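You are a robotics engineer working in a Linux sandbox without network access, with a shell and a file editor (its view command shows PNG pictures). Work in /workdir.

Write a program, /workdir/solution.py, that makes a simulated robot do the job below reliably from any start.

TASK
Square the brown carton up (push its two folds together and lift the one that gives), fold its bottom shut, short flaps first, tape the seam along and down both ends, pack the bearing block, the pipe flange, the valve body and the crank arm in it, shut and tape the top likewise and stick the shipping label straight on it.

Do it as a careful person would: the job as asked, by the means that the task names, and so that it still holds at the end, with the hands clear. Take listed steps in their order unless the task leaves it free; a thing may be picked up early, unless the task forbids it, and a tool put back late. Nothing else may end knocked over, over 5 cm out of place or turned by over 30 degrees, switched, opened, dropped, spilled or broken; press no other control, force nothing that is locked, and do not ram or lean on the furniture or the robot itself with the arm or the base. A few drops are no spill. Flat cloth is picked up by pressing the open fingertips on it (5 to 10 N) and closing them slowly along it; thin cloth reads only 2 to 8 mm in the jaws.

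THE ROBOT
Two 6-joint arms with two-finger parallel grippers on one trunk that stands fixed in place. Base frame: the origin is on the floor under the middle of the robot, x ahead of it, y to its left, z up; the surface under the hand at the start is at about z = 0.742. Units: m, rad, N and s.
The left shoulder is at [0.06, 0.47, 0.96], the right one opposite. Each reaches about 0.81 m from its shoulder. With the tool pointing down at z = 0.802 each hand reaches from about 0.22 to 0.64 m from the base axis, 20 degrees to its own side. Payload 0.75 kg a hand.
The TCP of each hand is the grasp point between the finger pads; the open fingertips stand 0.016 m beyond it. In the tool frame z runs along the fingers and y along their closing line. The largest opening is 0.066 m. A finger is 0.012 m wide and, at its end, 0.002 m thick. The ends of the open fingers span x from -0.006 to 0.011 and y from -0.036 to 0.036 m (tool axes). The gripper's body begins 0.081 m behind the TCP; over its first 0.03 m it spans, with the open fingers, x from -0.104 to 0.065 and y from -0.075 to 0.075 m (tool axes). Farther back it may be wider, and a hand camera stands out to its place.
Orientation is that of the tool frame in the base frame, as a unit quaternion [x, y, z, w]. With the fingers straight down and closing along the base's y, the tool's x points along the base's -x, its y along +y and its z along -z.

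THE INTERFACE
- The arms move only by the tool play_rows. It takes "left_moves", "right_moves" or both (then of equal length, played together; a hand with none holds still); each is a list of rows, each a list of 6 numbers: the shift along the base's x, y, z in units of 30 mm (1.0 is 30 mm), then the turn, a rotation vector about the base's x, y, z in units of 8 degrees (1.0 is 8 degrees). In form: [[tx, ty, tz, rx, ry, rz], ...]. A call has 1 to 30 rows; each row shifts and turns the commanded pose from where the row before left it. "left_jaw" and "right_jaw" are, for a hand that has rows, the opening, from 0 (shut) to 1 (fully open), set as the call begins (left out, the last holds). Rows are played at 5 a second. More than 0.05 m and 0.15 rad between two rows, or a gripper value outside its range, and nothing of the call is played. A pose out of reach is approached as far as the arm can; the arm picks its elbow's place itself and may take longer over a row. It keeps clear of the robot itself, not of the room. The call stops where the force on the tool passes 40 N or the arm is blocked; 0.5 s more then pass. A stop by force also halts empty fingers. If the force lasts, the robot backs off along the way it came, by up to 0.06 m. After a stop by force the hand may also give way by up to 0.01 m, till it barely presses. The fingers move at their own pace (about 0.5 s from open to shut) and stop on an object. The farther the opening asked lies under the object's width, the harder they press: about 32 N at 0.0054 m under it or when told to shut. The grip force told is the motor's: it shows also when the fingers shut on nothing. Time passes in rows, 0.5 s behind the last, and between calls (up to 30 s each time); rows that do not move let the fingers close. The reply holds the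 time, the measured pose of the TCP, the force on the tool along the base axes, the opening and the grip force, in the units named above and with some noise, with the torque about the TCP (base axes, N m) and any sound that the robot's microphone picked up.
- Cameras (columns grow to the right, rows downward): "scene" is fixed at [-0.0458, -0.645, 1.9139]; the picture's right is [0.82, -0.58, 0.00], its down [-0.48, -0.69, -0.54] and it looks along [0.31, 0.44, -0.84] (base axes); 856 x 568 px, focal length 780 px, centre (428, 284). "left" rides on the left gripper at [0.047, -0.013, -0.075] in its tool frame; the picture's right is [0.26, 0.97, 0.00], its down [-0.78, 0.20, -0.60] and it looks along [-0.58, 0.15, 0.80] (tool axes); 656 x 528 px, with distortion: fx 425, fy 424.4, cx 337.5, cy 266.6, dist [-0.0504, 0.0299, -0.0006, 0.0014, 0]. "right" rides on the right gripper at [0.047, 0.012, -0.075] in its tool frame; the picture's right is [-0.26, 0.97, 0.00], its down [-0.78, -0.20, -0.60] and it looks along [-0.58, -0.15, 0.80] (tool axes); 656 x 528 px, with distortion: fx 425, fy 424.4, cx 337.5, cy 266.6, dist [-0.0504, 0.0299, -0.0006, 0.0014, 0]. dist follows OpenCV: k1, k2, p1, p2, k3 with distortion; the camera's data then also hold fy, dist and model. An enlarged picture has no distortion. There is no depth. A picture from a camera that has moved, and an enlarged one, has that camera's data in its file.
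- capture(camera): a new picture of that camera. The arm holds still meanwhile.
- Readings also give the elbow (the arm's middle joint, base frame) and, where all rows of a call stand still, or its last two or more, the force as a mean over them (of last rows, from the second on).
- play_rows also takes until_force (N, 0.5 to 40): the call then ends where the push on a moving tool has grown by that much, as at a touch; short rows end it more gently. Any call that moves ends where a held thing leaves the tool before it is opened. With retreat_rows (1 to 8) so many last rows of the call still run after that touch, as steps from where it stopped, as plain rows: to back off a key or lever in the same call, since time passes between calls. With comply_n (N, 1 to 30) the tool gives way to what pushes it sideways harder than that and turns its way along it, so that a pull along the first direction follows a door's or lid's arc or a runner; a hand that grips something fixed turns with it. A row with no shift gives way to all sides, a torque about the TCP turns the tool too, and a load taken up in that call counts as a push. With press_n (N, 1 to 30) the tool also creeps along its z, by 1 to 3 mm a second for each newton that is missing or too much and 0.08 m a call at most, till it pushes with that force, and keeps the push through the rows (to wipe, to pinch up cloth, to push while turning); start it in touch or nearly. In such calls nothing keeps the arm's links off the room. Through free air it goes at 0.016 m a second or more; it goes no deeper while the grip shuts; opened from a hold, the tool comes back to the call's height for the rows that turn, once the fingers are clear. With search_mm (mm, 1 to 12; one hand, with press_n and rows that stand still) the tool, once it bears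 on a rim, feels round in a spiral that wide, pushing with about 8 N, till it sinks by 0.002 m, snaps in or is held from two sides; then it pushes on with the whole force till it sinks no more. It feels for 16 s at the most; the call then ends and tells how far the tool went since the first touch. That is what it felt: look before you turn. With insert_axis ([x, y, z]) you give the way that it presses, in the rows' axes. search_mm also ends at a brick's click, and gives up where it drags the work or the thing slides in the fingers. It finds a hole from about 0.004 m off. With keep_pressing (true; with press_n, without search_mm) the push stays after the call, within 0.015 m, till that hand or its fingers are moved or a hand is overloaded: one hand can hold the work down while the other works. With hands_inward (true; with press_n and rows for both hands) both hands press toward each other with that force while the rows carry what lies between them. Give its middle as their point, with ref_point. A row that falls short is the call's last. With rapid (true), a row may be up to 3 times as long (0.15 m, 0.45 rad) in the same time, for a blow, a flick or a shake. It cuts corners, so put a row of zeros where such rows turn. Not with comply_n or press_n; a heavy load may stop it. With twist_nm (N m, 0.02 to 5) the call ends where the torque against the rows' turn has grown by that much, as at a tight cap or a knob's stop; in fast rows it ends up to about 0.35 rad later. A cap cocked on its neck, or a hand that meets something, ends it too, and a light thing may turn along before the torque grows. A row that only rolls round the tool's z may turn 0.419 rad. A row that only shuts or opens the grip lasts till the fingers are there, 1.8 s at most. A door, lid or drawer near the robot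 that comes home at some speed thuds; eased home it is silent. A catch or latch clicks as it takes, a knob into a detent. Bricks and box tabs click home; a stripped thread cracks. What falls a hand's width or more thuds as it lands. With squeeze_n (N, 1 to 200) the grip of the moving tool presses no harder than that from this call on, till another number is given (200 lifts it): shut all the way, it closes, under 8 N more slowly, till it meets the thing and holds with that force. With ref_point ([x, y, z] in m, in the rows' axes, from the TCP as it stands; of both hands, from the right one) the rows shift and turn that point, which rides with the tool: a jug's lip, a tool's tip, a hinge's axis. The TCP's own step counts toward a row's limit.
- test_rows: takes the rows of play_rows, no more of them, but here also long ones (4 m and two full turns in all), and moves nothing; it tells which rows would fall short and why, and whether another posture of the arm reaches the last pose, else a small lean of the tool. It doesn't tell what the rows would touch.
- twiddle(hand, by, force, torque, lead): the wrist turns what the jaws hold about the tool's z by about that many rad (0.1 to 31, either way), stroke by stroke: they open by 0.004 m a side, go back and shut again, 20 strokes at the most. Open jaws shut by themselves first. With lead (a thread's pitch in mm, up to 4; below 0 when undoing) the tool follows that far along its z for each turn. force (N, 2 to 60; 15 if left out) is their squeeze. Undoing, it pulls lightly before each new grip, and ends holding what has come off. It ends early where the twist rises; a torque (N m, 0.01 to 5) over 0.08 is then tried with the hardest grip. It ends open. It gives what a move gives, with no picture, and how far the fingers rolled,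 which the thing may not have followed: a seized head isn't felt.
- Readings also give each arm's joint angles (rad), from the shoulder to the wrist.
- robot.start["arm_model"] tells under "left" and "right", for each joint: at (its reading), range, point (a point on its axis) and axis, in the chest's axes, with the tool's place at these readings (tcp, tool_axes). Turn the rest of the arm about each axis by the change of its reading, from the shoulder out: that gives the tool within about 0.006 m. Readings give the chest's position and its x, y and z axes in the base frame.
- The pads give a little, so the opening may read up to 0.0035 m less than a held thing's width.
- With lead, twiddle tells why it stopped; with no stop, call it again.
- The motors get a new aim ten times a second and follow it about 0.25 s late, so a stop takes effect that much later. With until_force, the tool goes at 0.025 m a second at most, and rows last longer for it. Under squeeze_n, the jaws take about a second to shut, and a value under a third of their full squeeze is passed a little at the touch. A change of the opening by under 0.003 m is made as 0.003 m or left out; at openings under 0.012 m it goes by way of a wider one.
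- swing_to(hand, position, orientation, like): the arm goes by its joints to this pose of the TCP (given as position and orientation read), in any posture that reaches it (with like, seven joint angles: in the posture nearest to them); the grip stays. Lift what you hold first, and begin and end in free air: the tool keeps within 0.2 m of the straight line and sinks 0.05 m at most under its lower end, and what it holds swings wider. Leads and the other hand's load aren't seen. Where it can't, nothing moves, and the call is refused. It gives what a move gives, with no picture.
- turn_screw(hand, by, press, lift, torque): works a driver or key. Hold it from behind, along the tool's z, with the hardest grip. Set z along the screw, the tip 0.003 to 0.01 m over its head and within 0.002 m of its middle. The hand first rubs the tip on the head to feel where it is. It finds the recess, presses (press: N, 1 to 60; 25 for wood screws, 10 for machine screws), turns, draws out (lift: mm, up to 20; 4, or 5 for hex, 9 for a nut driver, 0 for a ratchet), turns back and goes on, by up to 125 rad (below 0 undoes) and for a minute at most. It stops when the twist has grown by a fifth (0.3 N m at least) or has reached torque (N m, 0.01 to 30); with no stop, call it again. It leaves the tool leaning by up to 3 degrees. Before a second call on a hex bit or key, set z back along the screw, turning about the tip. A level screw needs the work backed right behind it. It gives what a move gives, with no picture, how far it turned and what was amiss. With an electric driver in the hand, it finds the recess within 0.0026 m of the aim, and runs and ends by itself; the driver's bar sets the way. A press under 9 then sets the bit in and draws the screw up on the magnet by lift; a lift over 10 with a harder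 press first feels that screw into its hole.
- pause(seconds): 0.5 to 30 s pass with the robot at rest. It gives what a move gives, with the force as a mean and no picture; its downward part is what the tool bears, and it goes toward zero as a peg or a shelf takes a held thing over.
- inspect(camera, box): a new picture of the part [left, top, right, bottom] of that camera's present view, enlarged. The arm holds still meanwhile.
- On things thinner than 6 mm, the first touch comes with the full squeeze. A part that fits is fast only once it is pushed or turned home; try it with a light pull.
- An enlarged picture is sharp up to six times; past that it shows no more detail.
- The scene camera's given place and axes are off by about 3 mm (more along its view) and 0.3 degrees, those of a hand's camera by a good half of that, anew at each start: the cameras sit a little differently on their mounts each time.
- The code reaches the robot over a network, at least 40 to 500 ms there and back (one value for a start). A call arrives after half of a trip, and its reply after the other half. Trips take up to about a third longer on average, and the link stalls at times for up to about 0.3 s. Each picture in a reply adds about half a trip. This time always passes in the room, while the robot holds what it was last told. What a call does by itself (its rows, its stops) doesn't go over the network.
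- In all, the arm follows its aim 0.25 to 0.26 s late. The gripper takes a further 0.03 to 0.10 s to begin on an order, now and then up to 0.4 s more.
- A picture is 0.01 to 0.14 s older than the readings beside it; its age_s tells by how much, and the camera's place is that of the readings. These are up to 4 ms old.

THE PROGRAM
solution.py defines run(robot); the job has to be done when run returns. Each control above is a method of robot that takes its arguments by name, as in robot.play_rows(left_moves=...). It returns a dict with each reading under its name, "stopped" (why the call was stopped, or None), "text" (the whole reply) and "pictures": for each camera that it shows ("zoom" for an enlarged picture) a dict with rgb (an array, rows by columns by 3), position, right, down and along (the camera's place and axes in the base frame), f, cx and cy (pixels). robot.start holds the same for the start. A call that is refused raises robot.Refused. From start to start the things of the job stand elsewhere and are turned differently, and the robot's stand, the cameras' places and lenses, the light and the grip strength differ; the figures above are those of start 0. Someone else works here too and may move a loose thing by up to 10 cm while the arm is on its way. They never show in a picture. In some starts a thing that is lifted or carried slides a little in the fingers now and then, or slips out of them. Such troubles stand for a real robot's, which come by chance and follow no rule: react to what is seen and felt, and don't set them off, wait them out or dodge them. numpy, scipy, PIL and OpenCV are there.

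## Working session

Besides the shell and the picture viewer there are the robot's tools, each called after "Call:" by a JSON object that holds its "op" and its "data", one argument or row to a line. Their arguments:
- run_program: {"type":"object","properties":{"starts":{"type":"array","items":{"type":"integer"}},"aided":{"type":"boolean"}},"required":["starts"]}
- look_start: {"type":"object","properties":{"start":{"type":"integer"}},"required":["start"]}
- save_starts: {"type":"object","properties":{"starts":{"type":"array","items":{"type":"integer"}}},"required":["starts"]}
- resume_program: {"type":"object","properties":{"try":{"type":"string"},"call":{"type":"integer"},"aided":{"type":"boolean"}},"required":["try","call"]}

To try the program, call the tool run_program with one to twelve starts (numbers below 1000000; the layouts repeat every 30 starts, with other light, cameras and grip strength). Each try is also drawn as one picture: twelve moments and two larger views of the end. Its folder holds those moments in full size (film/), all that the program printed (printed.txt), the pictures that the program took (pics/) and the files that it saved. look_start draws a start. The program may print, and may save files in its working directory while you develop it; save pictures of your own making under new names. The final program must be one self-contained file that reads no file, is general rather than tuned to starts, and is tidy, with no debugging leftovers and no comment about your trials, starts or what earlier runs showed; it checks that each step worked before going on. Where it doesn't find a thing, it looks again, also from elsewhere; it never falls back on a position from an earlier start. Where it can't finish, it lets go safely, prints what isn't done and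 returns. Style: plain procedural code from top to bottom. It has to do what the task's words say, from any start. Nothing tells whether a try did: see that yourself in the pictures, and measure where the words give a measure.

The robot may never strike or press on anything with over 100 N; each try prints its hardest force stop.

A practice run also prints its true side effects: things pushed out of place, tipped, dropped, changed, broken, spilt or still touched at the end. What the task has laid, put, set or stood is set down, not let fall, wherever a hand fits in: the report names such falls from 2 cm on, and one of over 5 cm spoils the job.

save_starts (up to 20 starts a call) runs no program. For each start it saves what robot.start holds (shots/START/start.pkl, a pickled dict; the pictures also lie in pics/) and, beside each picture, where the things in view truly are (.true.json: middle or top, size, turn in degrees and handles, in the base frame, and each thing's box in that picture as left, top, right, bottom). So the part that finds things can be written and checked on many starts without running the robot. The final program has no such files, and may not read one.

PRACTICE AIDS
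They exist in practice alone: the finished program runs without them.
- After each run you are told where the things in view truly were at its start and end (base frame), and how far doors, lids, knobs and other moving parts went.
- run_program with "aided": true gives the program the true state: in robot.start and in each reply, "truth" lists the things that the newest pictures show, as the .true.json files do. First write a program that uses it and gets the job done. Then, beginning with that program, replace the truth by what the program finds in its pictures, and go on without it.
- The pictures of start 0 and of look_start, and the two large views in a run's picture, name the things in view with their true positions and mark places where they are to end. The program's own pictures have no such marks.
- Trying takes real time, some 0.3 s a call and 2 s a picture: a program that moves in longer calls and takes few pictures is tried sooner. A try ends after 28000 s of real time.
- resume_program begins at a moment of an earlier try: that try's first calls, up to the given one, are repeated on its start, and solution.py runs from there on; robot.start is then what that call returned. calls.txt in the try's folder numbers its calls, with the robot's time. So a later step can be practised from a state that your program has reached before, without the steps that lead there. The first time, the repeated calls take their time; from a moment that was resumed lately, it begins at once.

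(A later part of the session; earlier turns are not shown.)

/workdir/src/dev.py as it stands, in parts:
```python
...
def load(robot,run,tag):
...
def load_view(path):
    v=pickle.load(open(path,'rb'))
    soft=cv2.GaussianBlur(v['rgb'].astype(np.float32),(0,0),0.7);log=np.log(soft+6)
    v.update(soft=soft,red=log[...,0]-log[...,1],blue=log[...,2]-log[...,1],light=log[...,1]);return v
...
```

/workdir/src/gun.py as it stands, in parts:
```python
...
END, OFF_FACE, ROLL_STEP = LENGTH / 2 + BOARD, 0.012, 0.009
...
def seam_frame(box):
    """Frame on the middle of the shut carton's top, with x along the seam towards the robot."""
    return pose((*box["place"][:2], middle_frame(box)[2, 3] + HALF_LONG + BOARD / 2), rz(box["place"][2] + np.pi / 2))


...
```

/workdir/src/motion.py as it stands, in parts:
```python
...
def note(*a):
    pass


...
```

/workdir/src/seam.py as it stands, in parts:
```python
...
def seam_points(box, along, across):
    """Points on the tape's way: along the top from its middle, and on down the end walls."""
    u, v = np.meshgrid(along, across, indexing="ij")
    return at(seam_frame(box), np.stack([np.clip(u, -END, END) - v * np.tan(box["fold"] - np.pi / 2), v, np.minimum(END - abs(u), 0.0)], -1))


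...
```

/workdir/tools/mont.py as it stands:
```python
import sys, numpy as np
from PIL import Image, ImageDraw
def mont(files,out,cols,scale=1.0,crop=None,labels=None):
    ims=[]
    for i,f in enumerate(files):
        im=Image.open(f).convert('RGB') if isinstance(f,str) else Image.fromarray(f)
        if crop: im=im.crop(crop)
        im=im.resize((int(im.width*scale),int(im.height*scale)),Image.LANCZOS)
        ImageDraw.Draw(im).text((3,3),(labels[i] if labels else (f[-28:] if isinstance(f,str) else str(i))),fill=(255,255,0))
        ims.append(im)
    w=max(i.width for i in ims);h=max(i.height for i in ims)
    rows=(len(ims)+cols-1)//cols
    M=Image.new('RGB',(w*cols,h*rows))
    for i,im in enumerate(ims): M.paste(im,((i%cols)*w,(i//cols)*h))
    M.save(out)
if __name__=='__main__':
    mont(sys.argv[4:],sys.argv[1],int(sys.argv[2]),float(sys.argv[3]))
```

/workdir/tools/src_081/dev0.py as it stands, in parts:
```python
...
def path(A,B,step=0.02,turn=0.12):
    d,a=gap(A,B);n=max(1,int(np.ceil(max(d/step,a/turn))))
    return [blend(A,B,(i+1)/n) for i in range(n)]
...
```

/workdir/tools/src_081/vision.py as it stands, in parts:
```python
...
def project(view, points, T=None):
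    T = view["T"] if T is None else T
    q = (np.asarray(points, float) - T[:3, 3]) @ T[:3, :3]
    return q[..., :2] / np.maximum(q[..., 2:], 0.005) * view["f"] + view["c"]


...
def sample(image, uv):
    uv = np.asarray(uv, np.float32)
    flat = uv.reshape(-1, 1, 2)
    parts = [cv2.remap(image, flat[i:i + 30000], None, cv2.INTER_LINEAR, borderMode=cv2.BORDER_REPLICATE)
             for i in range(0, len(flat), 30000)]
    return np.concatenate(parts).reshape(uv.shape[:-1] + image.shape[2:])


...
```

```bash
cd /workdir; sed -n 140,320p src/vision.py; cat src/geom.py
```

```text
    for step in (1.8, 3.5):
        q = np.round(p + step * s[:, 3:]).astype(int)
        keep &= mask[q[:, 1], q[:, 0]] == 0
    q = np.round(p).astype(int)
    return s[keep & (view["hidden"][q[:, 1], q[:, 0]] == 0)]


def line_samples(view, T, lines, spacing):
    """The same for lines that run anticlockwise round a face that is turned to the camera."""
    h, w = view["hidden"].shape
    d = np.diff(project(view, lines, T), axis=1)[:, 0]
    length = np.hypot(*d.T) + 1e-9
    counts = np.clip(np.round(length / spacing), 1, 100).astype(int)
    k = np.repeat(np.arange(len(lines)), counts)
    share = np.concatenate([(np.arange(count) + 0.5) / count for count in counts])
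    s = np.column_stack([2 * k, 2 * k + 1, share, -d[k, 1] / length[k], d[k, 0] / length[k]])
    p = project(view, edge_points(lines.reshape(-1, 3), s), T)
    keep = (p[:, 0] > 4) & (p[:, 0] < w - 5) & (p[:, 1] > 4) & (p[:, 1] < h - 5)
    q = np.round(p[keep]).astype(int)
    return s[keep][view["hidden"][q[:, 1], q[:, 0]] == 0]


def edge_points(corners, s):
    a, b = corners[s[:, 0].astype(int)], corners[s[:, 1].astype(int)]
    return a + s[:, 2:3] * (b - a)


def find_edges(view, name, p, n, span):
    """Along each normal, the offset of the nearest clear step from the colour to anything else, and its strength."""
    steps = np.arange(-int(span) - 3, int(span) + 3.01, 1.0)
    line = p[:, None] + steps[None, :, None] * n[:, None]
    score = sample(colour(view, name), line)
    hidden = sample(view["hidden"].astype(np.float32), line)
    fall = (score[:, :-6] + score[:, 1:-5] + score[:, 2:-4] - score[:, 4:-2] - score[:, 5:-1] - score[:, 6:]) / 3
    fall *= (hidden[:, :-6] + hidden[:, 6:]) < 0.01
    best = np.argmax(fall * (1 - 0.35 * np.abs(steps[3:-3]) / span), 1)
    strength = fall[np.arange(len(p)), best]
    offset = steps[3:-3][best]
    fine = np.arange(-3, 3.01, 0.5)
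    rgb = sample(view["soft"], p[:, None] + (offset[:, None] + fine)[..., None] * n[:, None])
    slope = np.linalg.norm(rgb[:, 2:] - rgb[:, :-2], axis=2) ** 3 + 1e-6
    return offset + (slope @ fine[1:-1]) / slope.sum(1), strength


def camera_pose(view, errors):
    """Where the camera truly is, and how each calibration number shifts and turns it."""
    J = np.zeros((6, len(errors)))
    if view["camera"] == "scene":
        J[:, :6] = np.eye(6)
        T = view["read"]
        return pose(T[:3, 3] + errors[:3], rot(errors[3:6]) @ T[:3, :3]), J
    hand, k = view["camera"], ERRORS_AT[view["camera"]]
    tool, points, dirs = arm_chain(hand, view["joints"] + errors[k:k + 6])
    mount = inv(arm_chain(hand, view["joints"])[0]) @ view["read"]
    T = tool @ pose(mount[:3, 3] + errors[k + 6:k + 9], rot(errors[k + 9:k + 12]) @ mount[:3, :3])
    J[:3, k:k + 6] = np.cross(dirs, T[:3, 3] - points).T
    J[3:, k:k + 6] = dirs.T
    J[:3, k + 6:k + 9] = J[3:, k + 9:k + 12] = tool[:3, :3]
    return T, J


def fit_outlines(S, model, start, sigma, views, spans=(24, 14, 8, 5, 4), spacing=6, learn=False):
    """Fit the numbers of a model to the outlines seen in the views; model(x) is a list of (colour, blocks or lines).

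    Returns the numbers, their spread and, for each view, the count of outline points and of those that agree
    with the picture. With learn, the calibration is fitted along with the model and kept."""
    start, sigma = np.asarray(start, float), np.asarray(sigma, float)
    n, m = len(start), len(S["errors"]) if learn else 0
    centre = np.concatenate([start, S["errors"][:m], np.zeros(6 * len(views))])
    prior = np.diag(np.concatenate([sigma, np.ones(m)] + [v["jitter"] for v in views]) ** -2.0)
    prior[n:n + m, n:n + m] = np.linalg.inv(S["errors cov"])[:m, :m]
    z, H, counts = centre.copy(), prior, np.zeros((len(views), 2), int)
    for span in spans:
        groups = model(z[:n])
        nudged = [model(z[:n] + 1e-3 * sigma * e) for e in np.eye(n)]
        rows, misses, trusts, owners = [], [], [], []
        for i, view in enumerate(views):
            T, chain = camera_pose(view, z[n:n + m] if learn else S["errors"])
            own = slice(n + m + 6 * i, n + m + 6 * i + 6)
            T = view["T"] = pose(T[:3, 3] + z[own][:3], rot(z[own][3:]) @ T[:3, :3])
            for g, (name, solids) in enumerate(groups):
                s = (line_samples if solids.shape[1] == 2 else outline_samples)(view, T, solids, spacing)
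                if not len(s):
                    continue
                X = edge_points(solids.reshape(-1, 3), s)
                p, normal = project(view, X), s[:, 3:]
                offset, strength = find_edges(view, name, p, normal, span * max(1.0, view["f"] / 1100))
                depth = (X - T[:3, 3]) @ T[:3, 2]
                slope = np.column_stack([normal * view["f"], -np.sum(normal * (p - view["c"]), 1)]) / depth[:, None] @ T[:3, :3].T
                J = np.zeros((len(s), len(z)))
                for k in range(n):
                    J[:, k] = np.sum(slope * (edge_points(nudged[k][g][1].reshape(-1, 3), s) - X), 1) / (1e-3 * sigma[k])
                J[:, own] = -np.hstack([slope, np.cross(X - T[:3, 3], slope)])
                J[:, n:n + m] = J[:, own] @ chain[:, :m]
                coarse = max(1.0, view["f"] / 1100)
                rows.append(J / coarse)
                misses.append(-offset / coarse)
                trusts.append(ramp(strength, 0.2, 0.5))
                owners.append(np.full(len(s), i))
        if not rows:
            break
        J, r, trust, owner = np.vstack(rows), np.concatenate(misses), np.concatenate(trusts), np.concatenate(owners)
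        step = np.zeros(len(z))
        for scale in np.maximum(span / vec(1.5, 2.5, 3.5, 4.5), 0.8):
            weight = trust / (1 + ((r + J @ step) / scale) ** 2) ** 2 / (4 * scale ** 2)
            H = J.T @ (weight[:, None] * J) + prior
            step = -np.linalg.solve(H, J.T @ (weight * r) + prior @ (z - centre))
        z = z + step
        good = (np.abs(r + J @ step) < 2.0) & (trust > 0.3)
        counts = np.array([[np.sum(owner == i), np.sum(good[owner == i])] for i in range(len(views))])
    cov = np.linalg.inv(H)
    if learn:
        S["errors"], S["errors cov"] = z[n:n + m], cov[n:n + m, n:n + m]
    return z[:n], np.sqrt(np.diag(cov)[:n]), counts


def ground_map(view, image, z, xs, ys):
    """An image of the view laid on the level z, and where that level is seen."""
    X, Y = np.meshgrid(xs, ys, indexing="ij")
    points = np.stack([X, Y, np.full_like(X, z)], -1)
    uv = project(view, points).astype(np.float32)
    seen = cv2.remap(1 - view["hidden"], uv, None, cv2.INTER_NEAREST) > 0
    seen &= (points - view["T"][:3, 3]) @ view["T"][:3, 2] > 0.03
    return cv2.remap(image, uv, None, cv2.INTER_LINEAR), seen


def robot_solids(hand, q, width):
    """Rough blocks round an arm, for telling which parts of a picture it hides."""
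    tool, points, dirs = arm_chain(hand, q)
    solids = [at(tool, s) for s in finger_solids(width)]
    solids.append(at(tool, block((-0.045, -0.078, -0.125), (0.045, 0.078, -0.058))))
    solids.append(at(tool, block((-0.125, -0.030, -0.150), (0.070, 0.035, -0.060))))
    solids.append(at(tool, block((-0.050, -0.045, -0.230), (0.045, 0.045, -0.110))))
    for a, b in ((points[1], points[2]), (points[2], points[3])):
        solids.append(at(pose(a, axes(b - a, dirs[1])), block((-0.06, -0.05, -0.04), (0.045, 0.05, np.linalg.norm(b - a) + 0.02))))
    solids.append(shoulder(hand) + block((-0.10, -0.10, -0.13), (0.10, 0.10, 0.03)))
    return solids


# ---------------------------------------------------------------- the carton

LENGTH, WIDTH, BOARD, FLAP = 0.220, 0.150, 0.0035, 0.0764
HALF_LONG, HALF_SHORT = 0.0506, 0.0468
WALLS = ("front", "right", "back", "left")


def wall_frames(fold):
    """Frames on the walls' inner faces: x along the wall, y towards the top flaps, z into the carton.

    The carton's own frame lies in the middle of the front wall's inner face."""
    frames, T = {}, pose((-LENGTH / 2, 0, 0))
    for k, wall in enumerate(WALLS):
        size = WIDTH if k % 2 else LENGTH
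        frames[wall] = T @ pose((size / 2, 0, 0))
        T = T @ pose((size, 0, 0), ry(-(np.pi - fold if k % 2 else fold)))
    return frames


def flap_frame(frames, wall, end, angle):
    """Frame on a flap's crease, with end * y running out to its tip; end is -1 for the bottom, 1 for the top."""
    half = HALF_SHORT if wall in ("left", "right") else HALF_LONG
    return frames[wall] @ pose((0, end * half, -BOARD / 2), rot(EX * end * angle))


def carton_solids(T, fold, flaps):
    frames, solids = wall_frames(fold), []
    for k, wall in enumerate(WALLS):
        size, half = (WIDTH / 2, HALF_SHORT) if k % 2 else (LENGTH / 2, HALF_LONG)
        solids.append(at(T @ frames[wall], block((-size, -half, -BOARD), (size, half, 0))))
        for end in (-1, 1):
            solids.append(at(T @ flap_frame(frames, wall, end, flaps.get((wall, end), 0.0)),
                             block((-size + 0.0025, 0, -BOARD / 2), (size - 0.0025, end * FLAP, BOARD / 2))))
    return np.array(solids)
import numpy as np
import cv2
from scipy.spatial.transform import Rotation

HANDS = ("left", "right")
SIDE = {"left": 1.0, "right": -1.0}
EX, EY, EZ = np.eye(3)
DEG = np.pi / 180
TABLE_Z = 0.740
MAT_Z = 0.742


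def vec(*a):
    return np.array(a, float)


def unit(v):
    return np.asarray(v, float) / max(np.linalg.norm(v), 1e-12)


def rot(v):
    return cv2.Rodrigues(np.asarray(v, float).reshape(3, 1))[0]


def rotvec(R):
    return Rotation.from_matrix(R).as_rotvec()


def wrap(a):
    return (a + np.pi) % (2 * np.pi) - np.pi


def pose(p=(0, 0, 0), R=None):
    T = np.eye(4)
    T[:3, 3] = p
    if R is not None:
        T[:3, :3] = R
    return T


def inv(T):
    return pose(-T[:3, :3].T @ T[:3, 3], T[:3, :3].T)


def at(T, p):
    return np.asarray(p, float) @ T[:3, :3].T + T[:3, 3]


def shifted(T, d):
    return pose(T[:3, 3] + d, T[:3, :3])


def turned(T, v, about):
    R = rot(v)
    return pose(about + R @ (T[:3, 3] - about), R @ T[:3, :3])


def blend(A, B, s):
    return pose(A[:3, 3] + s * (B[:3, 3] - A[:3, 3]), rot(s * rotvec(B[:3, :3] @ A[:3, :3].T)) @ A[:3, :3])


def gap(A, B):
    return np.linalg.norm(A[:3, 3] - B[:3, 3]), np.linalg.norm(rotvec(B[:3, :3] @ A[:3, :3].T))


def axes(z, y):
    """Tool axes with the fingers along z and their closing line as near to y as can be."""
    z = unit(z)
    x = unit(np.cross(y, z))
    return np.column_stack([x, np.cross(z, x), z])


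# ---------------------------------------------------------------- arm model

UPPER_ARM, FOREARM, HAND_LENGTH, ELBOW_OFFSET = 0.3058, 0.300, 0.1997, 0.1959
JOINT_LOW = vec(-3.054, -1.815, 0.035, -3.054, -1.833, -3.054)
JOINT_HIGH = vec(3.054, 1.222, 3.107, 3.054, 2.199, 3.054)


def shoulder(hand):
    return vec(0.06, 0.47 * SIDE[hand], 0.96)


def ry(a):
    c, s = np.cos(a), np.sin(a)
    return np.array([[c, 0, s], [0, 1, 0], [-s, 0, c]])


def rz(a):
    c, s = np.cos(a), np.sin(a)
    return np.array([[c, -s, 0], [s, c, 0], [0, 0, 1]])


def arm_chain(hand, q):
    """Tool pose, and a point and the axis of each joint, for six joint angles."""
    s = -SIDE[hand]
    R0 = rz(s * q[0])
    base = shoulder(hand)
    elbow = base + R0 @ ry(q[1] + ELBOW_OFFSET)[:, 2] * UPPER_ARM
    R2 = R0 @ ry(q[1] + q[2])
    wrist = elbow + R2[:, 2] * FOREARM
    R3 = R2 @ rz(s * q[3])
    R5 = R3 @ ry(q[4]) @ rz(s * q[5])
    points = np.array([base, base, elbow, wrist, wrist, wrist])
    dirs = np.array([s * EZ, R0[:, 1], R0[:, 1], s * R2[:, 2], R3[:, 1], s * R5[:, 2]])
    return pose(wrist + R5[:, 2] * HAND_LENGTH, R5), points, dirs


def arm_solutions(hand, T):
    """The elbow-up joint angles for a tool pose, wrist bent down first; none where it is out of reach."""
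    s = -SIDE[hand]
    w = T[:3, 3] - T[:3, 2] * HAND_LENGTH - shoulder(hand)
    r, d = np.hypot(w[0], w[1]), np.linalg.norm(w)
    if d >= UPPER_ARM + FOREARM or d < 0.05:
        return []
    bend = np.arccos((d * d - UPPER_ARM ** 2 - FOREARM ** 2) / (2 * UPPER_ARM * FOREARM))
    upper = np.arctan2(r, w[2]) - np.arctan2(FOREARM * np.sin(bend), UPPER_ARM + FOREARM * np.cos(bend))
    yaw = np.arctan2(w[1], w[0])
    M = (rz(yaw) @ ry(upper + bend)).T @ T[:3, :3]
    a, b, c = np.arctan2(M[1, 2], M[0, 2]), np.arccos(np.clip(M[2, 2], -1, 1)), np.arctan2(M[2, 1], -M[2, 0])
    first = [s * yaw, upper - ELBOW_OFFSET, bend + ELBOW_OFFSET]
    return [vec(*first, s * a, b, s * c)]


def reach(hand, T):
    return np.linalg.norm(T[:3, 3] - T[:3, 2] * HAND_LENGTH - shoulder(hand))
```

```bash
cd /workdir; cat src/gun.py; ls runs/*/view_bo* runs/*/view_up* 2>/dev/null
```

```text
from parts import *

# ---------------------------------------------------------------- the tape gun

# The gun's frame lies in the middle of its outline: x from the handle to the roller, z out of the hub.
ROLLER, GUN_NOSE, GUN_PINCH, GUN_MIDDLE = vec(0.1415, -0.050, 0.0), vec(0.150, -0.045, -0.029), vec(-0.046, -0.018, -0.018), vec(0.025, -0.005, -0.003)
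GUN_WEIGHT, ROLLER_RADIUS, HANDLE_WIDTH, DROOP = 3.0, 0.012, 0.023, 39 * DEG
GUN_HANDLE = np.array([block(vec(-0.1535, -0.029, -0.016) + cut, vec(-0.024, -0.007, 0.016) - cut)
                       for cut in (0.004 * (1 - unit(way)) for way in BOX_CORNERS[1:7])])
GUN_ROLL = np.array([at(pose((0.0355, 0.0092, 0), rz(k * 15 * DEG)), block((-0.054, -0.0071, -0.024), (0.054, 0.0071, 0.024))) for k in range(12)])


def gun_grip(droop):
    """The tool in the gun's frame, once the gun has swung down about the fingertips by this much."""
    return tip_pose(GUN_PINCH, ry(-droop) @ axes(-EZ, -EY))


def droop_of(grip):
    return np.arctan2(grip[0, 2], -grip[2, 2])


def lying_gun(S):
    return shifted(S["things"]["tape gun"], -GUN_NOSE[2] * EZ)


def within_wrist(G, about, more=0.0):
    """The lying gun, turned about one of its points as far as the wrist's roll needs, and more."""
    roll = arm_solutions("right", G @ gun_grip(0))[0][5]
    return G @ turned(np.eye(4), EZ * np.sign(roll) * (max(0.0, abs(roll) - 161 * DEG) + more), about)


def raised_gun(G, pitch):
    """The gun with its handle raised and its nose on the bench, drawn back to where the arm reaches it well."""
    gun = turned(np.eye(4), EY * pitch, GUN_NOSE)
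    return G @ shifted(gun, EX * (GUN_PINCH - at(gun, GUN_PINCH) - max(0.0, G[0, 3] - 0.47) * pitch ** 2 / 1.2))


def fit_grip(S, guess):
    """The tool in the gun's frame as the hand's camera shows it, or None where the gun isn't in the jaws."""
    if not 0.016 < width(S, "right") < 0.032:
        return None
    view, T = look(S, "right"), tool(S, "right")
    view["hidden"][:] = 0

    def grip(x):
        return turned(shifted(guess, x[:3]), x[3:], at(guess, TIP) + x[:3])

    def model(x):
        return [("red", at(T @ inv(grip(x)), solids)) for solids in (GUN_HANDLE, GUN_ROLL)]

    fits = [fit_outlines(S, model, vec(0, 0, 0, 0, swing, 0), (0.01, 0.001, 0.005, 0.02, 0.15, 0.06), [view], (40, 28, 18, 12, 8, 5)) for swing in (0, -0.15, 0.15)]
    x, _, counts = max(fits, key=lambda fit: fit[2][0, 1] / max(fit[2][0, 0], 200))
    note("grip", x[:3] * 1000, x[3:] / DEG, droop_of(grip(x)) / DEG, [(round(f[0][4] / DEG, 1), *f[2][0].tolist()) for f in fits])
    show_fit([view], model(x))
    return grip(x) if counts[0, 1] > 60 else guess


def carry_gun(S, grip):
    S["grip"], S["point"]["right"], S["load"]["right"] = grip, at(inv(grip), ROLLER), (at(inv(grip), GUN_MIDDLE), GUN_WEIGHT)


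def let_go_of_gun(S):
    S["grip"], S["point"]["right"], S["load"]["right"], S["push"]["right"] = None, TIP, (TIP, 0.0), np.zeros(3)
    set_jaw(S, "right", 0.05, squeeze_n=200)
    go(S, "right", eased("right", shifted(S["aim"]["right"], 0.10 * EZ)), step=0.02)


def take_gun(S):
    """Pinch the handle lightly and raise it, so that the gun swings in the jaws; then grip hard and lift it by standing it on its nose."""
    for _ in range(4):
        find_thing(S, "tape gun", 0.34)
        G = lying_gun(S)
        T = within_wrist(G, GUN_PINCH) @ gun_grip(0)
        travel(S, right=shifted(T, 0.07 * EZ), jaws={"right": 0.055}, floor=0.85)
        go(S, "right", shifted(T, 0.035 * EZ), step=0.015)
        settle(S, "right")
        if not go(S, "right", T, step=0.012):
            settle(S, "right", tries=2)
            set_jaw(S, "right", 0.0, 7, squeeze_n=20)
        if holds(S, "right", HANDLE_WIDTH):
            poses = [raised_gun(within_wrist(G, GUN_PINCH, s * 12 * DEG), s * 62 * DEG) @ gun_grip(min(s * 62 * DEG, DROOP))
                     for s in np.linspace(0, 1, 10)[1:]]
            note("raise", ease("right", poses)[0])
            S["load"]["right"] = (TIP, 0.7 * GUN_WEIGHT)
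            go(S, "right", poses[:5], step=0.012)
            peek(S, "swung")
            set_jaw(S, "right", 0.0, 2, squeeze_n=200)
            go(S, "right", poses[5:], step=0.015)
            peek(S, "stood")
            carry_gun(S, gun_grip(DROOP))
            if not go(S, "right", shifted(poses[-1], 0.05 * EZ), step=0.015) and holds(S, "right", HANDLE_WIDTH):
                return
        let_go_of_gun(S)
    raise Trouble("the tape gun doesn't stay in the hand")


def lay_gun_down(S):
    """The nose comes down first; then the handle, which swings back in the jaws."""
    G, S["push"]["right"] = within_wrist(lying_gun(S), GUN_PINCH), np.zeros(3)
    travel(S, right=eased("right", shifted(raised_gun(G, 62 * DEG) @ S["grip"], 0.09 * EZ)), floor=1.05)
    grip = check_grip(S)
    poses = [raised_gun(G, s * 55 * DEG) @ turned(grip, EY * droop_of(grip) * max(0.0, 1 - s / 0.7), at(grip, TIP)) for s in np.linspace(1, 0, 8)]
    note("lay", ease("right", poses)[0])
    go(S, "right", shifted(poses[0], 0.03 * EZ), step=0.02)
    settle(S, "right", within=0.004)
    peek(S, "nose")
    go(S, "right", poses[0], step=0.01)
    S["load"]["right"] = (TIP, 0.5 * GUN_WEIGHT)
    go(S, "right", poses[1:-1], step=0.012)
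    S["load"]["right"] = (TIP, 0.0)
    go(S, "right", [poses[-1]] * 3, step=0.008)
    note("laid", lag(S, "right") * 1000)
    peek(S, "laid")
    let_go_of_gun(S)


# ---------------------------------------------------------------- taping

END, OFF_FACE, ROLL_STEP = LENGTH / 2 + BOARD, 0.012, 0.009
# For each face: the way and strength of the push, the roller's first and last place in the seam's frame, the gun's lean
# at these, and how often the roll rasps on the way, which it does once for each two centimetres of tape.
FAR_WALL = (EX, 4.5, vec(-END - ROLLER_RADIUS, 0, -0.052), vec(-END - ROLLER_RADIUS, 0, -0.008), 0, -3, 3)
TOP = (-EZ, 6.0, vec(0.006 - END, 0, ROLLER_RADIUS), vec(END - 0.009, 0, ROLLER_RADIUS), -3, -9, 12)
NEAR_WALL = (-EX, 3.4, vec(END + ROLLER_RADIUS, 0, -0.007), vec(END + ROLLER_RADIUS, 0, -0.050), -77, -70, 3)


def seam_frame(box):
    """Frame on the middle of the shut carton's top, with x along the seam towards the robot."""
    return pose((*box["place"][:2], middle_frame(box)[2, 3] + HALF_LONG + BOARD / 2), rz(box["place"][2] + np.pi / 2))


def heard(S, sound):
    return any(sound in line for line in S["reply"]["text"].split("\n") if line.startswith("heard"))


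def roller_at(S, run):
    """Where the roller is by the joints: along the seam, beside it and over the top."""
    return at(inv(run["frame"]), at(tool(S, "right"), S["point"]["right"]))


def taping_pose(S, run, place, lean):
    """The tool with the roller at a place in the seam's frame and the handle trailing by the lean."""
    R = np.column_stack([-EZ, -EX, EY]) @ rz(-lean * DEG)
    return run["frame"] @ pose(place + run["aside"] * EY - R @ ROLLER, R) @ S["grip"]


def check_grip(S):
    rest(S)
    grip = fit_grip(S, S["grip"])
    if grip is None:
        raise Trouble("the tape gun has slipped out of the hand")
    carry_gun(S, grip)
    return grip


def roll_to(S, run, places, lean, push=np.zeros(3), step=0.007):
    """Take the roller through places with a push, both in the seam's frame."""
    S["push"]["right"] = run["frame"][:3, :3] @ push
    if go(S, "right", [taping_pose(S, run, place, a) for place, a in zip(np.atleast_2d(places), np.resize(lean, 9))], step=step, turn=9 * step):
        raise Trouble("the tape gun is blocked")
    place = np.atleast_2d(places)[-1]
    note("r %d %d %d L%d P %.1f %.1f lag %.0f %.0f %.0f" % (*(place + run["aside"] * EY) * 1000, np.ravel(lean)[-1], *push[::2], *(place + run["aside"] * EY - roller_at(S, run)) * 1000), true_side(S), *[l[7:22] for l in S["reply"]["text"].split("\n") if l.startswith("heard")])


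def spot_on(face, way, off=0.0):
    """The roller's place and the gun's lean some way along a face."""
    share = way / np.linalg.norm(face[3] - face[2])
    return face[2] + share * (face[3] - face[2]) - off * face[0], face[4] + share * (face[5] - face[4])


def set_roller(S, run, face, press):
    """From free air, bring the roller to bear on a face. Returns the sounds that this made."""
    sounds = set()
    check_grip(S)
    roll_to(S, run, *spot_on(face, run["way"], OFF_FACE))
    settle(S, "right")
    for share in (0.3, 1.0):
        roll_to(S, run, *spot_on(face, run["way"]), share * press * face[0])
        sounds |= {sound for sound in ("rip", "snap") if heard(S, sound)}
    return sounds


def roll_on(S, run, face, press, until):
    """Roll while the tape comes off. Returns whether it did so all the way."""
    ahead, drag = unit(face[3] - face[2]), 0.6 * (face is not TOP)
    while run["way"] < until and run["rasps"] < face[6]:
        run["way"] = min(run["way"] + ROLL_STEP, until)
        place, lean = spot_on(face, run["way"])
        roll_to(S, run, place + run["trim"] * EY, lean, press * face[0] + drag * ahead)
        behind = place + run["aside"] * EY - roller_at(S, run)
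        drag, run["trim"] = np.clip(drag + 90 * behind @ ahead, -1.0, 4.0), np.clip(run["trim"] + 0.5 * behind[1], -0.012, 0.012)
        if heard(S, "snap") or run["way"] - behind @ ahead - run["laid"] > 0.033 and not heard(S, "rip"):
            return False
        if heard(S, "rip"):
            run["laid"], run["rasps"] = run["way"] - behind @ ahead, run["rasps"] + 1
    return run["rasps"] == face[6] or until - run["laid"] < (0.024 if face is TOP else 0.012)


def tape_face(S, run, face, share=1.0):
    """Roll the tape on over a face, or on from where it stopped. Where the roll falls silent, go back and try to one side."""
    aside, bearing = run["aside"], run["face"] is face
    if not bearing:
        run.update(face=face, way=0.0, laid=0.0, rasps=0)
    for shift, more in ((0, 0), (-0.012, 0.5), (0.012, 0.5), (0, 1.2), (-0.024, 1.0), (0.024, 1.0)):
        if more or not bearing:
            run.update(aside=aside + shift, trim=0.0)
            sounds = set_roller(S, run, face, face[1] + more)
            if run["rasps"] == 0 and "rip" in sounds:
                run.update(rasps=1, whole=run["whole"] and (face is FAR_WALL or "snap" not in sounds))
            elif sounds:
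                run["rasps"] = max(run["rasps"] - 1, 1)
        if run["rasps"] > 0 and roll_on(S, run, face, face[1] + more, share * np.linalg.norm(face[3] - face[2])):
            return
        back = min(run["laid"] + 0.003, run["way"])
        roll_to(S, run, *zip(spot_on(face, run["way"], OFF_FACE), spot_on(face, back, OFF_FACE)))
        run["way"] = back
    raise Trouble("the tape doesn't come off the roll")


def round_edge(S, run, after):
    """In free air from the end of one face to the start of the next."""
    (start, lean), (goal, next_lean) = spot_on(run["face"], run["way"], OFF_FACE), spot_on(after, 0.0, OFF_FACE)
    roll_to(S, run, *spot_on(run["face"], run["way"], 0.002))
    roll_to(S, run, [start, start + 0.85 * after[0] * ((goal - start) @ after[0]), goal], [lean, next_lean, next_lean], step=0.012)


def hold_beside_seam(S, frame):
    """The left hand gets out of the gun's way and holds the carton down by its left flap."""
    poses = [frame @ tip_pose(vec(-0.02, -0.056, 0), axes(vec(-np.sin(tilt) * np.sin(skew), np.sin(tilt) * np.cos(skew), -np.cos(tilt)), sense * EX))
             for tilt in (35 * DEG, 45 * DEG) for skew in (0, 20 * DEG) for sense in (1, -1)]
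    T = best_of(poses, lambda T: ease("left", [T])[0] / 0.7)[0]
    lift_off(S, "left")
    go(S, "left", [shifted(S["aim"]["left"], frame[:3, :3] @ away) for away in ((0.02, 0, 0.016), (0.03, -0.11, 0.016))], step=0.015)
    travel(S, left=shifted(T, frame[:3, :3] @ (0, -0.04, 0.03)), floor=frame[2, 3] + 0.03, jaws={"left": JAW})
    peek(S, "left off")
    go(S, "left", shifted(T, 0.012 * EZ))
    settle(S, "left")
    S["push"]["left"] = -14 * EZ
    go(S, "left", T, step=0.003)
    peek(S, "left on")


def cut_tape(S, run):
    """Tipping the gun on the near wall brings its blade to the tape."""
    place = NEAR_WALL[3] - 0.008 * EZ
    check_grip(S)
    for lean in (-62, -52, -46, -41, -36, -31):
        roll_to(S, run, place, lean, -3.0 * EX - 1.0 * EZ)
        if heard(S, "snap"):
            break
    roll_to(S, run, place + 0.035 * EX, lean)


def lay_tape(S, box):
    """Up the far wall, along the seam and down the near wall. Returns whether the tape was heard to run without a gap."""
    run = {"frame": seam_frame(box), "face": None, "aside": -0.005, "whole": True}
    start = FAR_WALL[2] - 0.022 * EX
    travel(S, right=taping_pose(S, run, vec(start[0], 0.08, 0.035), 0), floor=run["frame"][2, 3] + 0.2)
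    check_grip(S)
    roll_to(S, run, [start * vec(1, 0, 0), start], 0, step=0.015)
    tape_face(S, run, FAR_WALL)
    peek(S, "far")
    round_edge(S, run, TOP)
    tape_face(S, run, TOP, 0.55)
    peek(S, "middle")
    hold_beside_seam(S, run["frame"])
    tape_face(S, run, TOP)
    round_edge(S, run, NEAR_WALL)
    peek(S, "edge")
    tape_face(S, run, NEAR_WALL)
    peek(S, "near")
    cut_tape(S, run)
    roll_to(S, run, vec(0.15, 0.03, 0.05), -30, step=0.015)
    withdraw(S, "left")
    peek(S, "off")
    return run["whole"]
runs/070_start8/view_up.pkl
runs/070_start8/view_upscene.pkl
runs/092_start1/view_boa.pkl
runs/092_start1/view_bob.pkl
runs/094_start1/view_boa.pkl
runs/094_start1/view_bob.pkl
```

```bash
cd /workdir; cat >> src/seam.py <<'E'


def tape_shown(box, views):
    """For each two centimetres of the tape's way, from the far end on: 1 where a view shows tape, 0 where the views show bare board, else nan."""
    along = np.concatenate([-END - vec(0.052, 0.032, 0.012), np.linspace(-0.104, 0.104, 12), END + vec(0.012, 0.032, 0.052)])
    points = seam_points(box, (along[:, None] + vec(-0.004, 0, 0.004)).ravel(), vec(-0.05, -0.043, -0.036, -0.012, -0.007, 0.007, 0.012, 0.036, 0.043, 0.05))
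    normals = np.where(abs(along[:, None]) > END, np.sign(along[:, None]) * EX, EZ) @ seam_frame(box)[:3, :3].T
    contrast = np.full(len(along), np.nan)
    for view in views:
        uv, sight = project(view, points), view["T"][:3, 3] - points[1::3, 4]
        clear = sample(cv2.copyMakeBorder(view["hidden"].astype(np.float32), 2, 2, 2, 2, cv2.BORDER_CONSTANT, value=1), uv + 2).reshape(len(along), -1).max(1) < 0.5
        clear &= np.sum(sight * normals, 1) > 0.2 * np.linalg.norm(sight, axis=1)
        tint = sample(view["red"] - view["blue"], uv).reshape(len(along), 3, -1)
        one, band, other = (np.median(part, (1, 2)) for part in np.split(tint, (3, 7), axis=2))
        contrast = np.fmax(contrast, np.where(clear, np.maximum(band - np.maximum(one, other), np.minimum(one, other) - band), np.nan))
    note("tape", np.round(contrast, 2))
    return np.where(np.isnan(contrast), np.nan, contrast > 0.1)
E
cat > /tmp/a.py <<'E'
import sys; sys.path[:0]=['/workdir/src','/workdir/tools']
from main import *; from dev import *
import seam; seam.note=lambda *a:print(*[fmt(x) for x in a])
for r in ('092_start1','094_start1'):
    box=pickle.load(open(f'/workdir/runs/{r}/box_bo.pkl','rb'))
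    for e in 'ab': tape_shown(box,[load_view(f'/workdir/runs/{r}/view_bo{e}.pkl')])
E
python3 /tmp/a.py; python3 tools/mont.py /tmp/m.png 2 1 runs/092_start1/t_bo.png runs/094_start1/t_bo.png
```

```text
tape [0.5, 0.44, 0.42, 0.0, 0.09, 0.22, 0.34, 0.42, 0.49, 0.53, 0.57, 0.61, 0.64, 0.64, 0.76, nan, nan, nan]
tape [nan, nan, nan, 0.69, 0.59, 0.6, 0.61, 0.61, 0.61, 0.63, 0.63, 0.65, 0.66, 0.67, 0.69, 0.62, 0.55, 0.56]
tape [0.49, 0.42, 0.42, 0.23, 0.38, 0.46, 0.52, 0.56, 0.57, 0.6, 0.61, 0.6, 0.6, 0.61, 0.81, nan, nan, nan]
tape [nan, nan, nan, 0.66, 0.57, 0.59, 0.6, 0.6, 0.62, 0.62, 0.63, 0.65, 0.67, 0.66, 0.68, 0.75, 0.64, 0.59]
```

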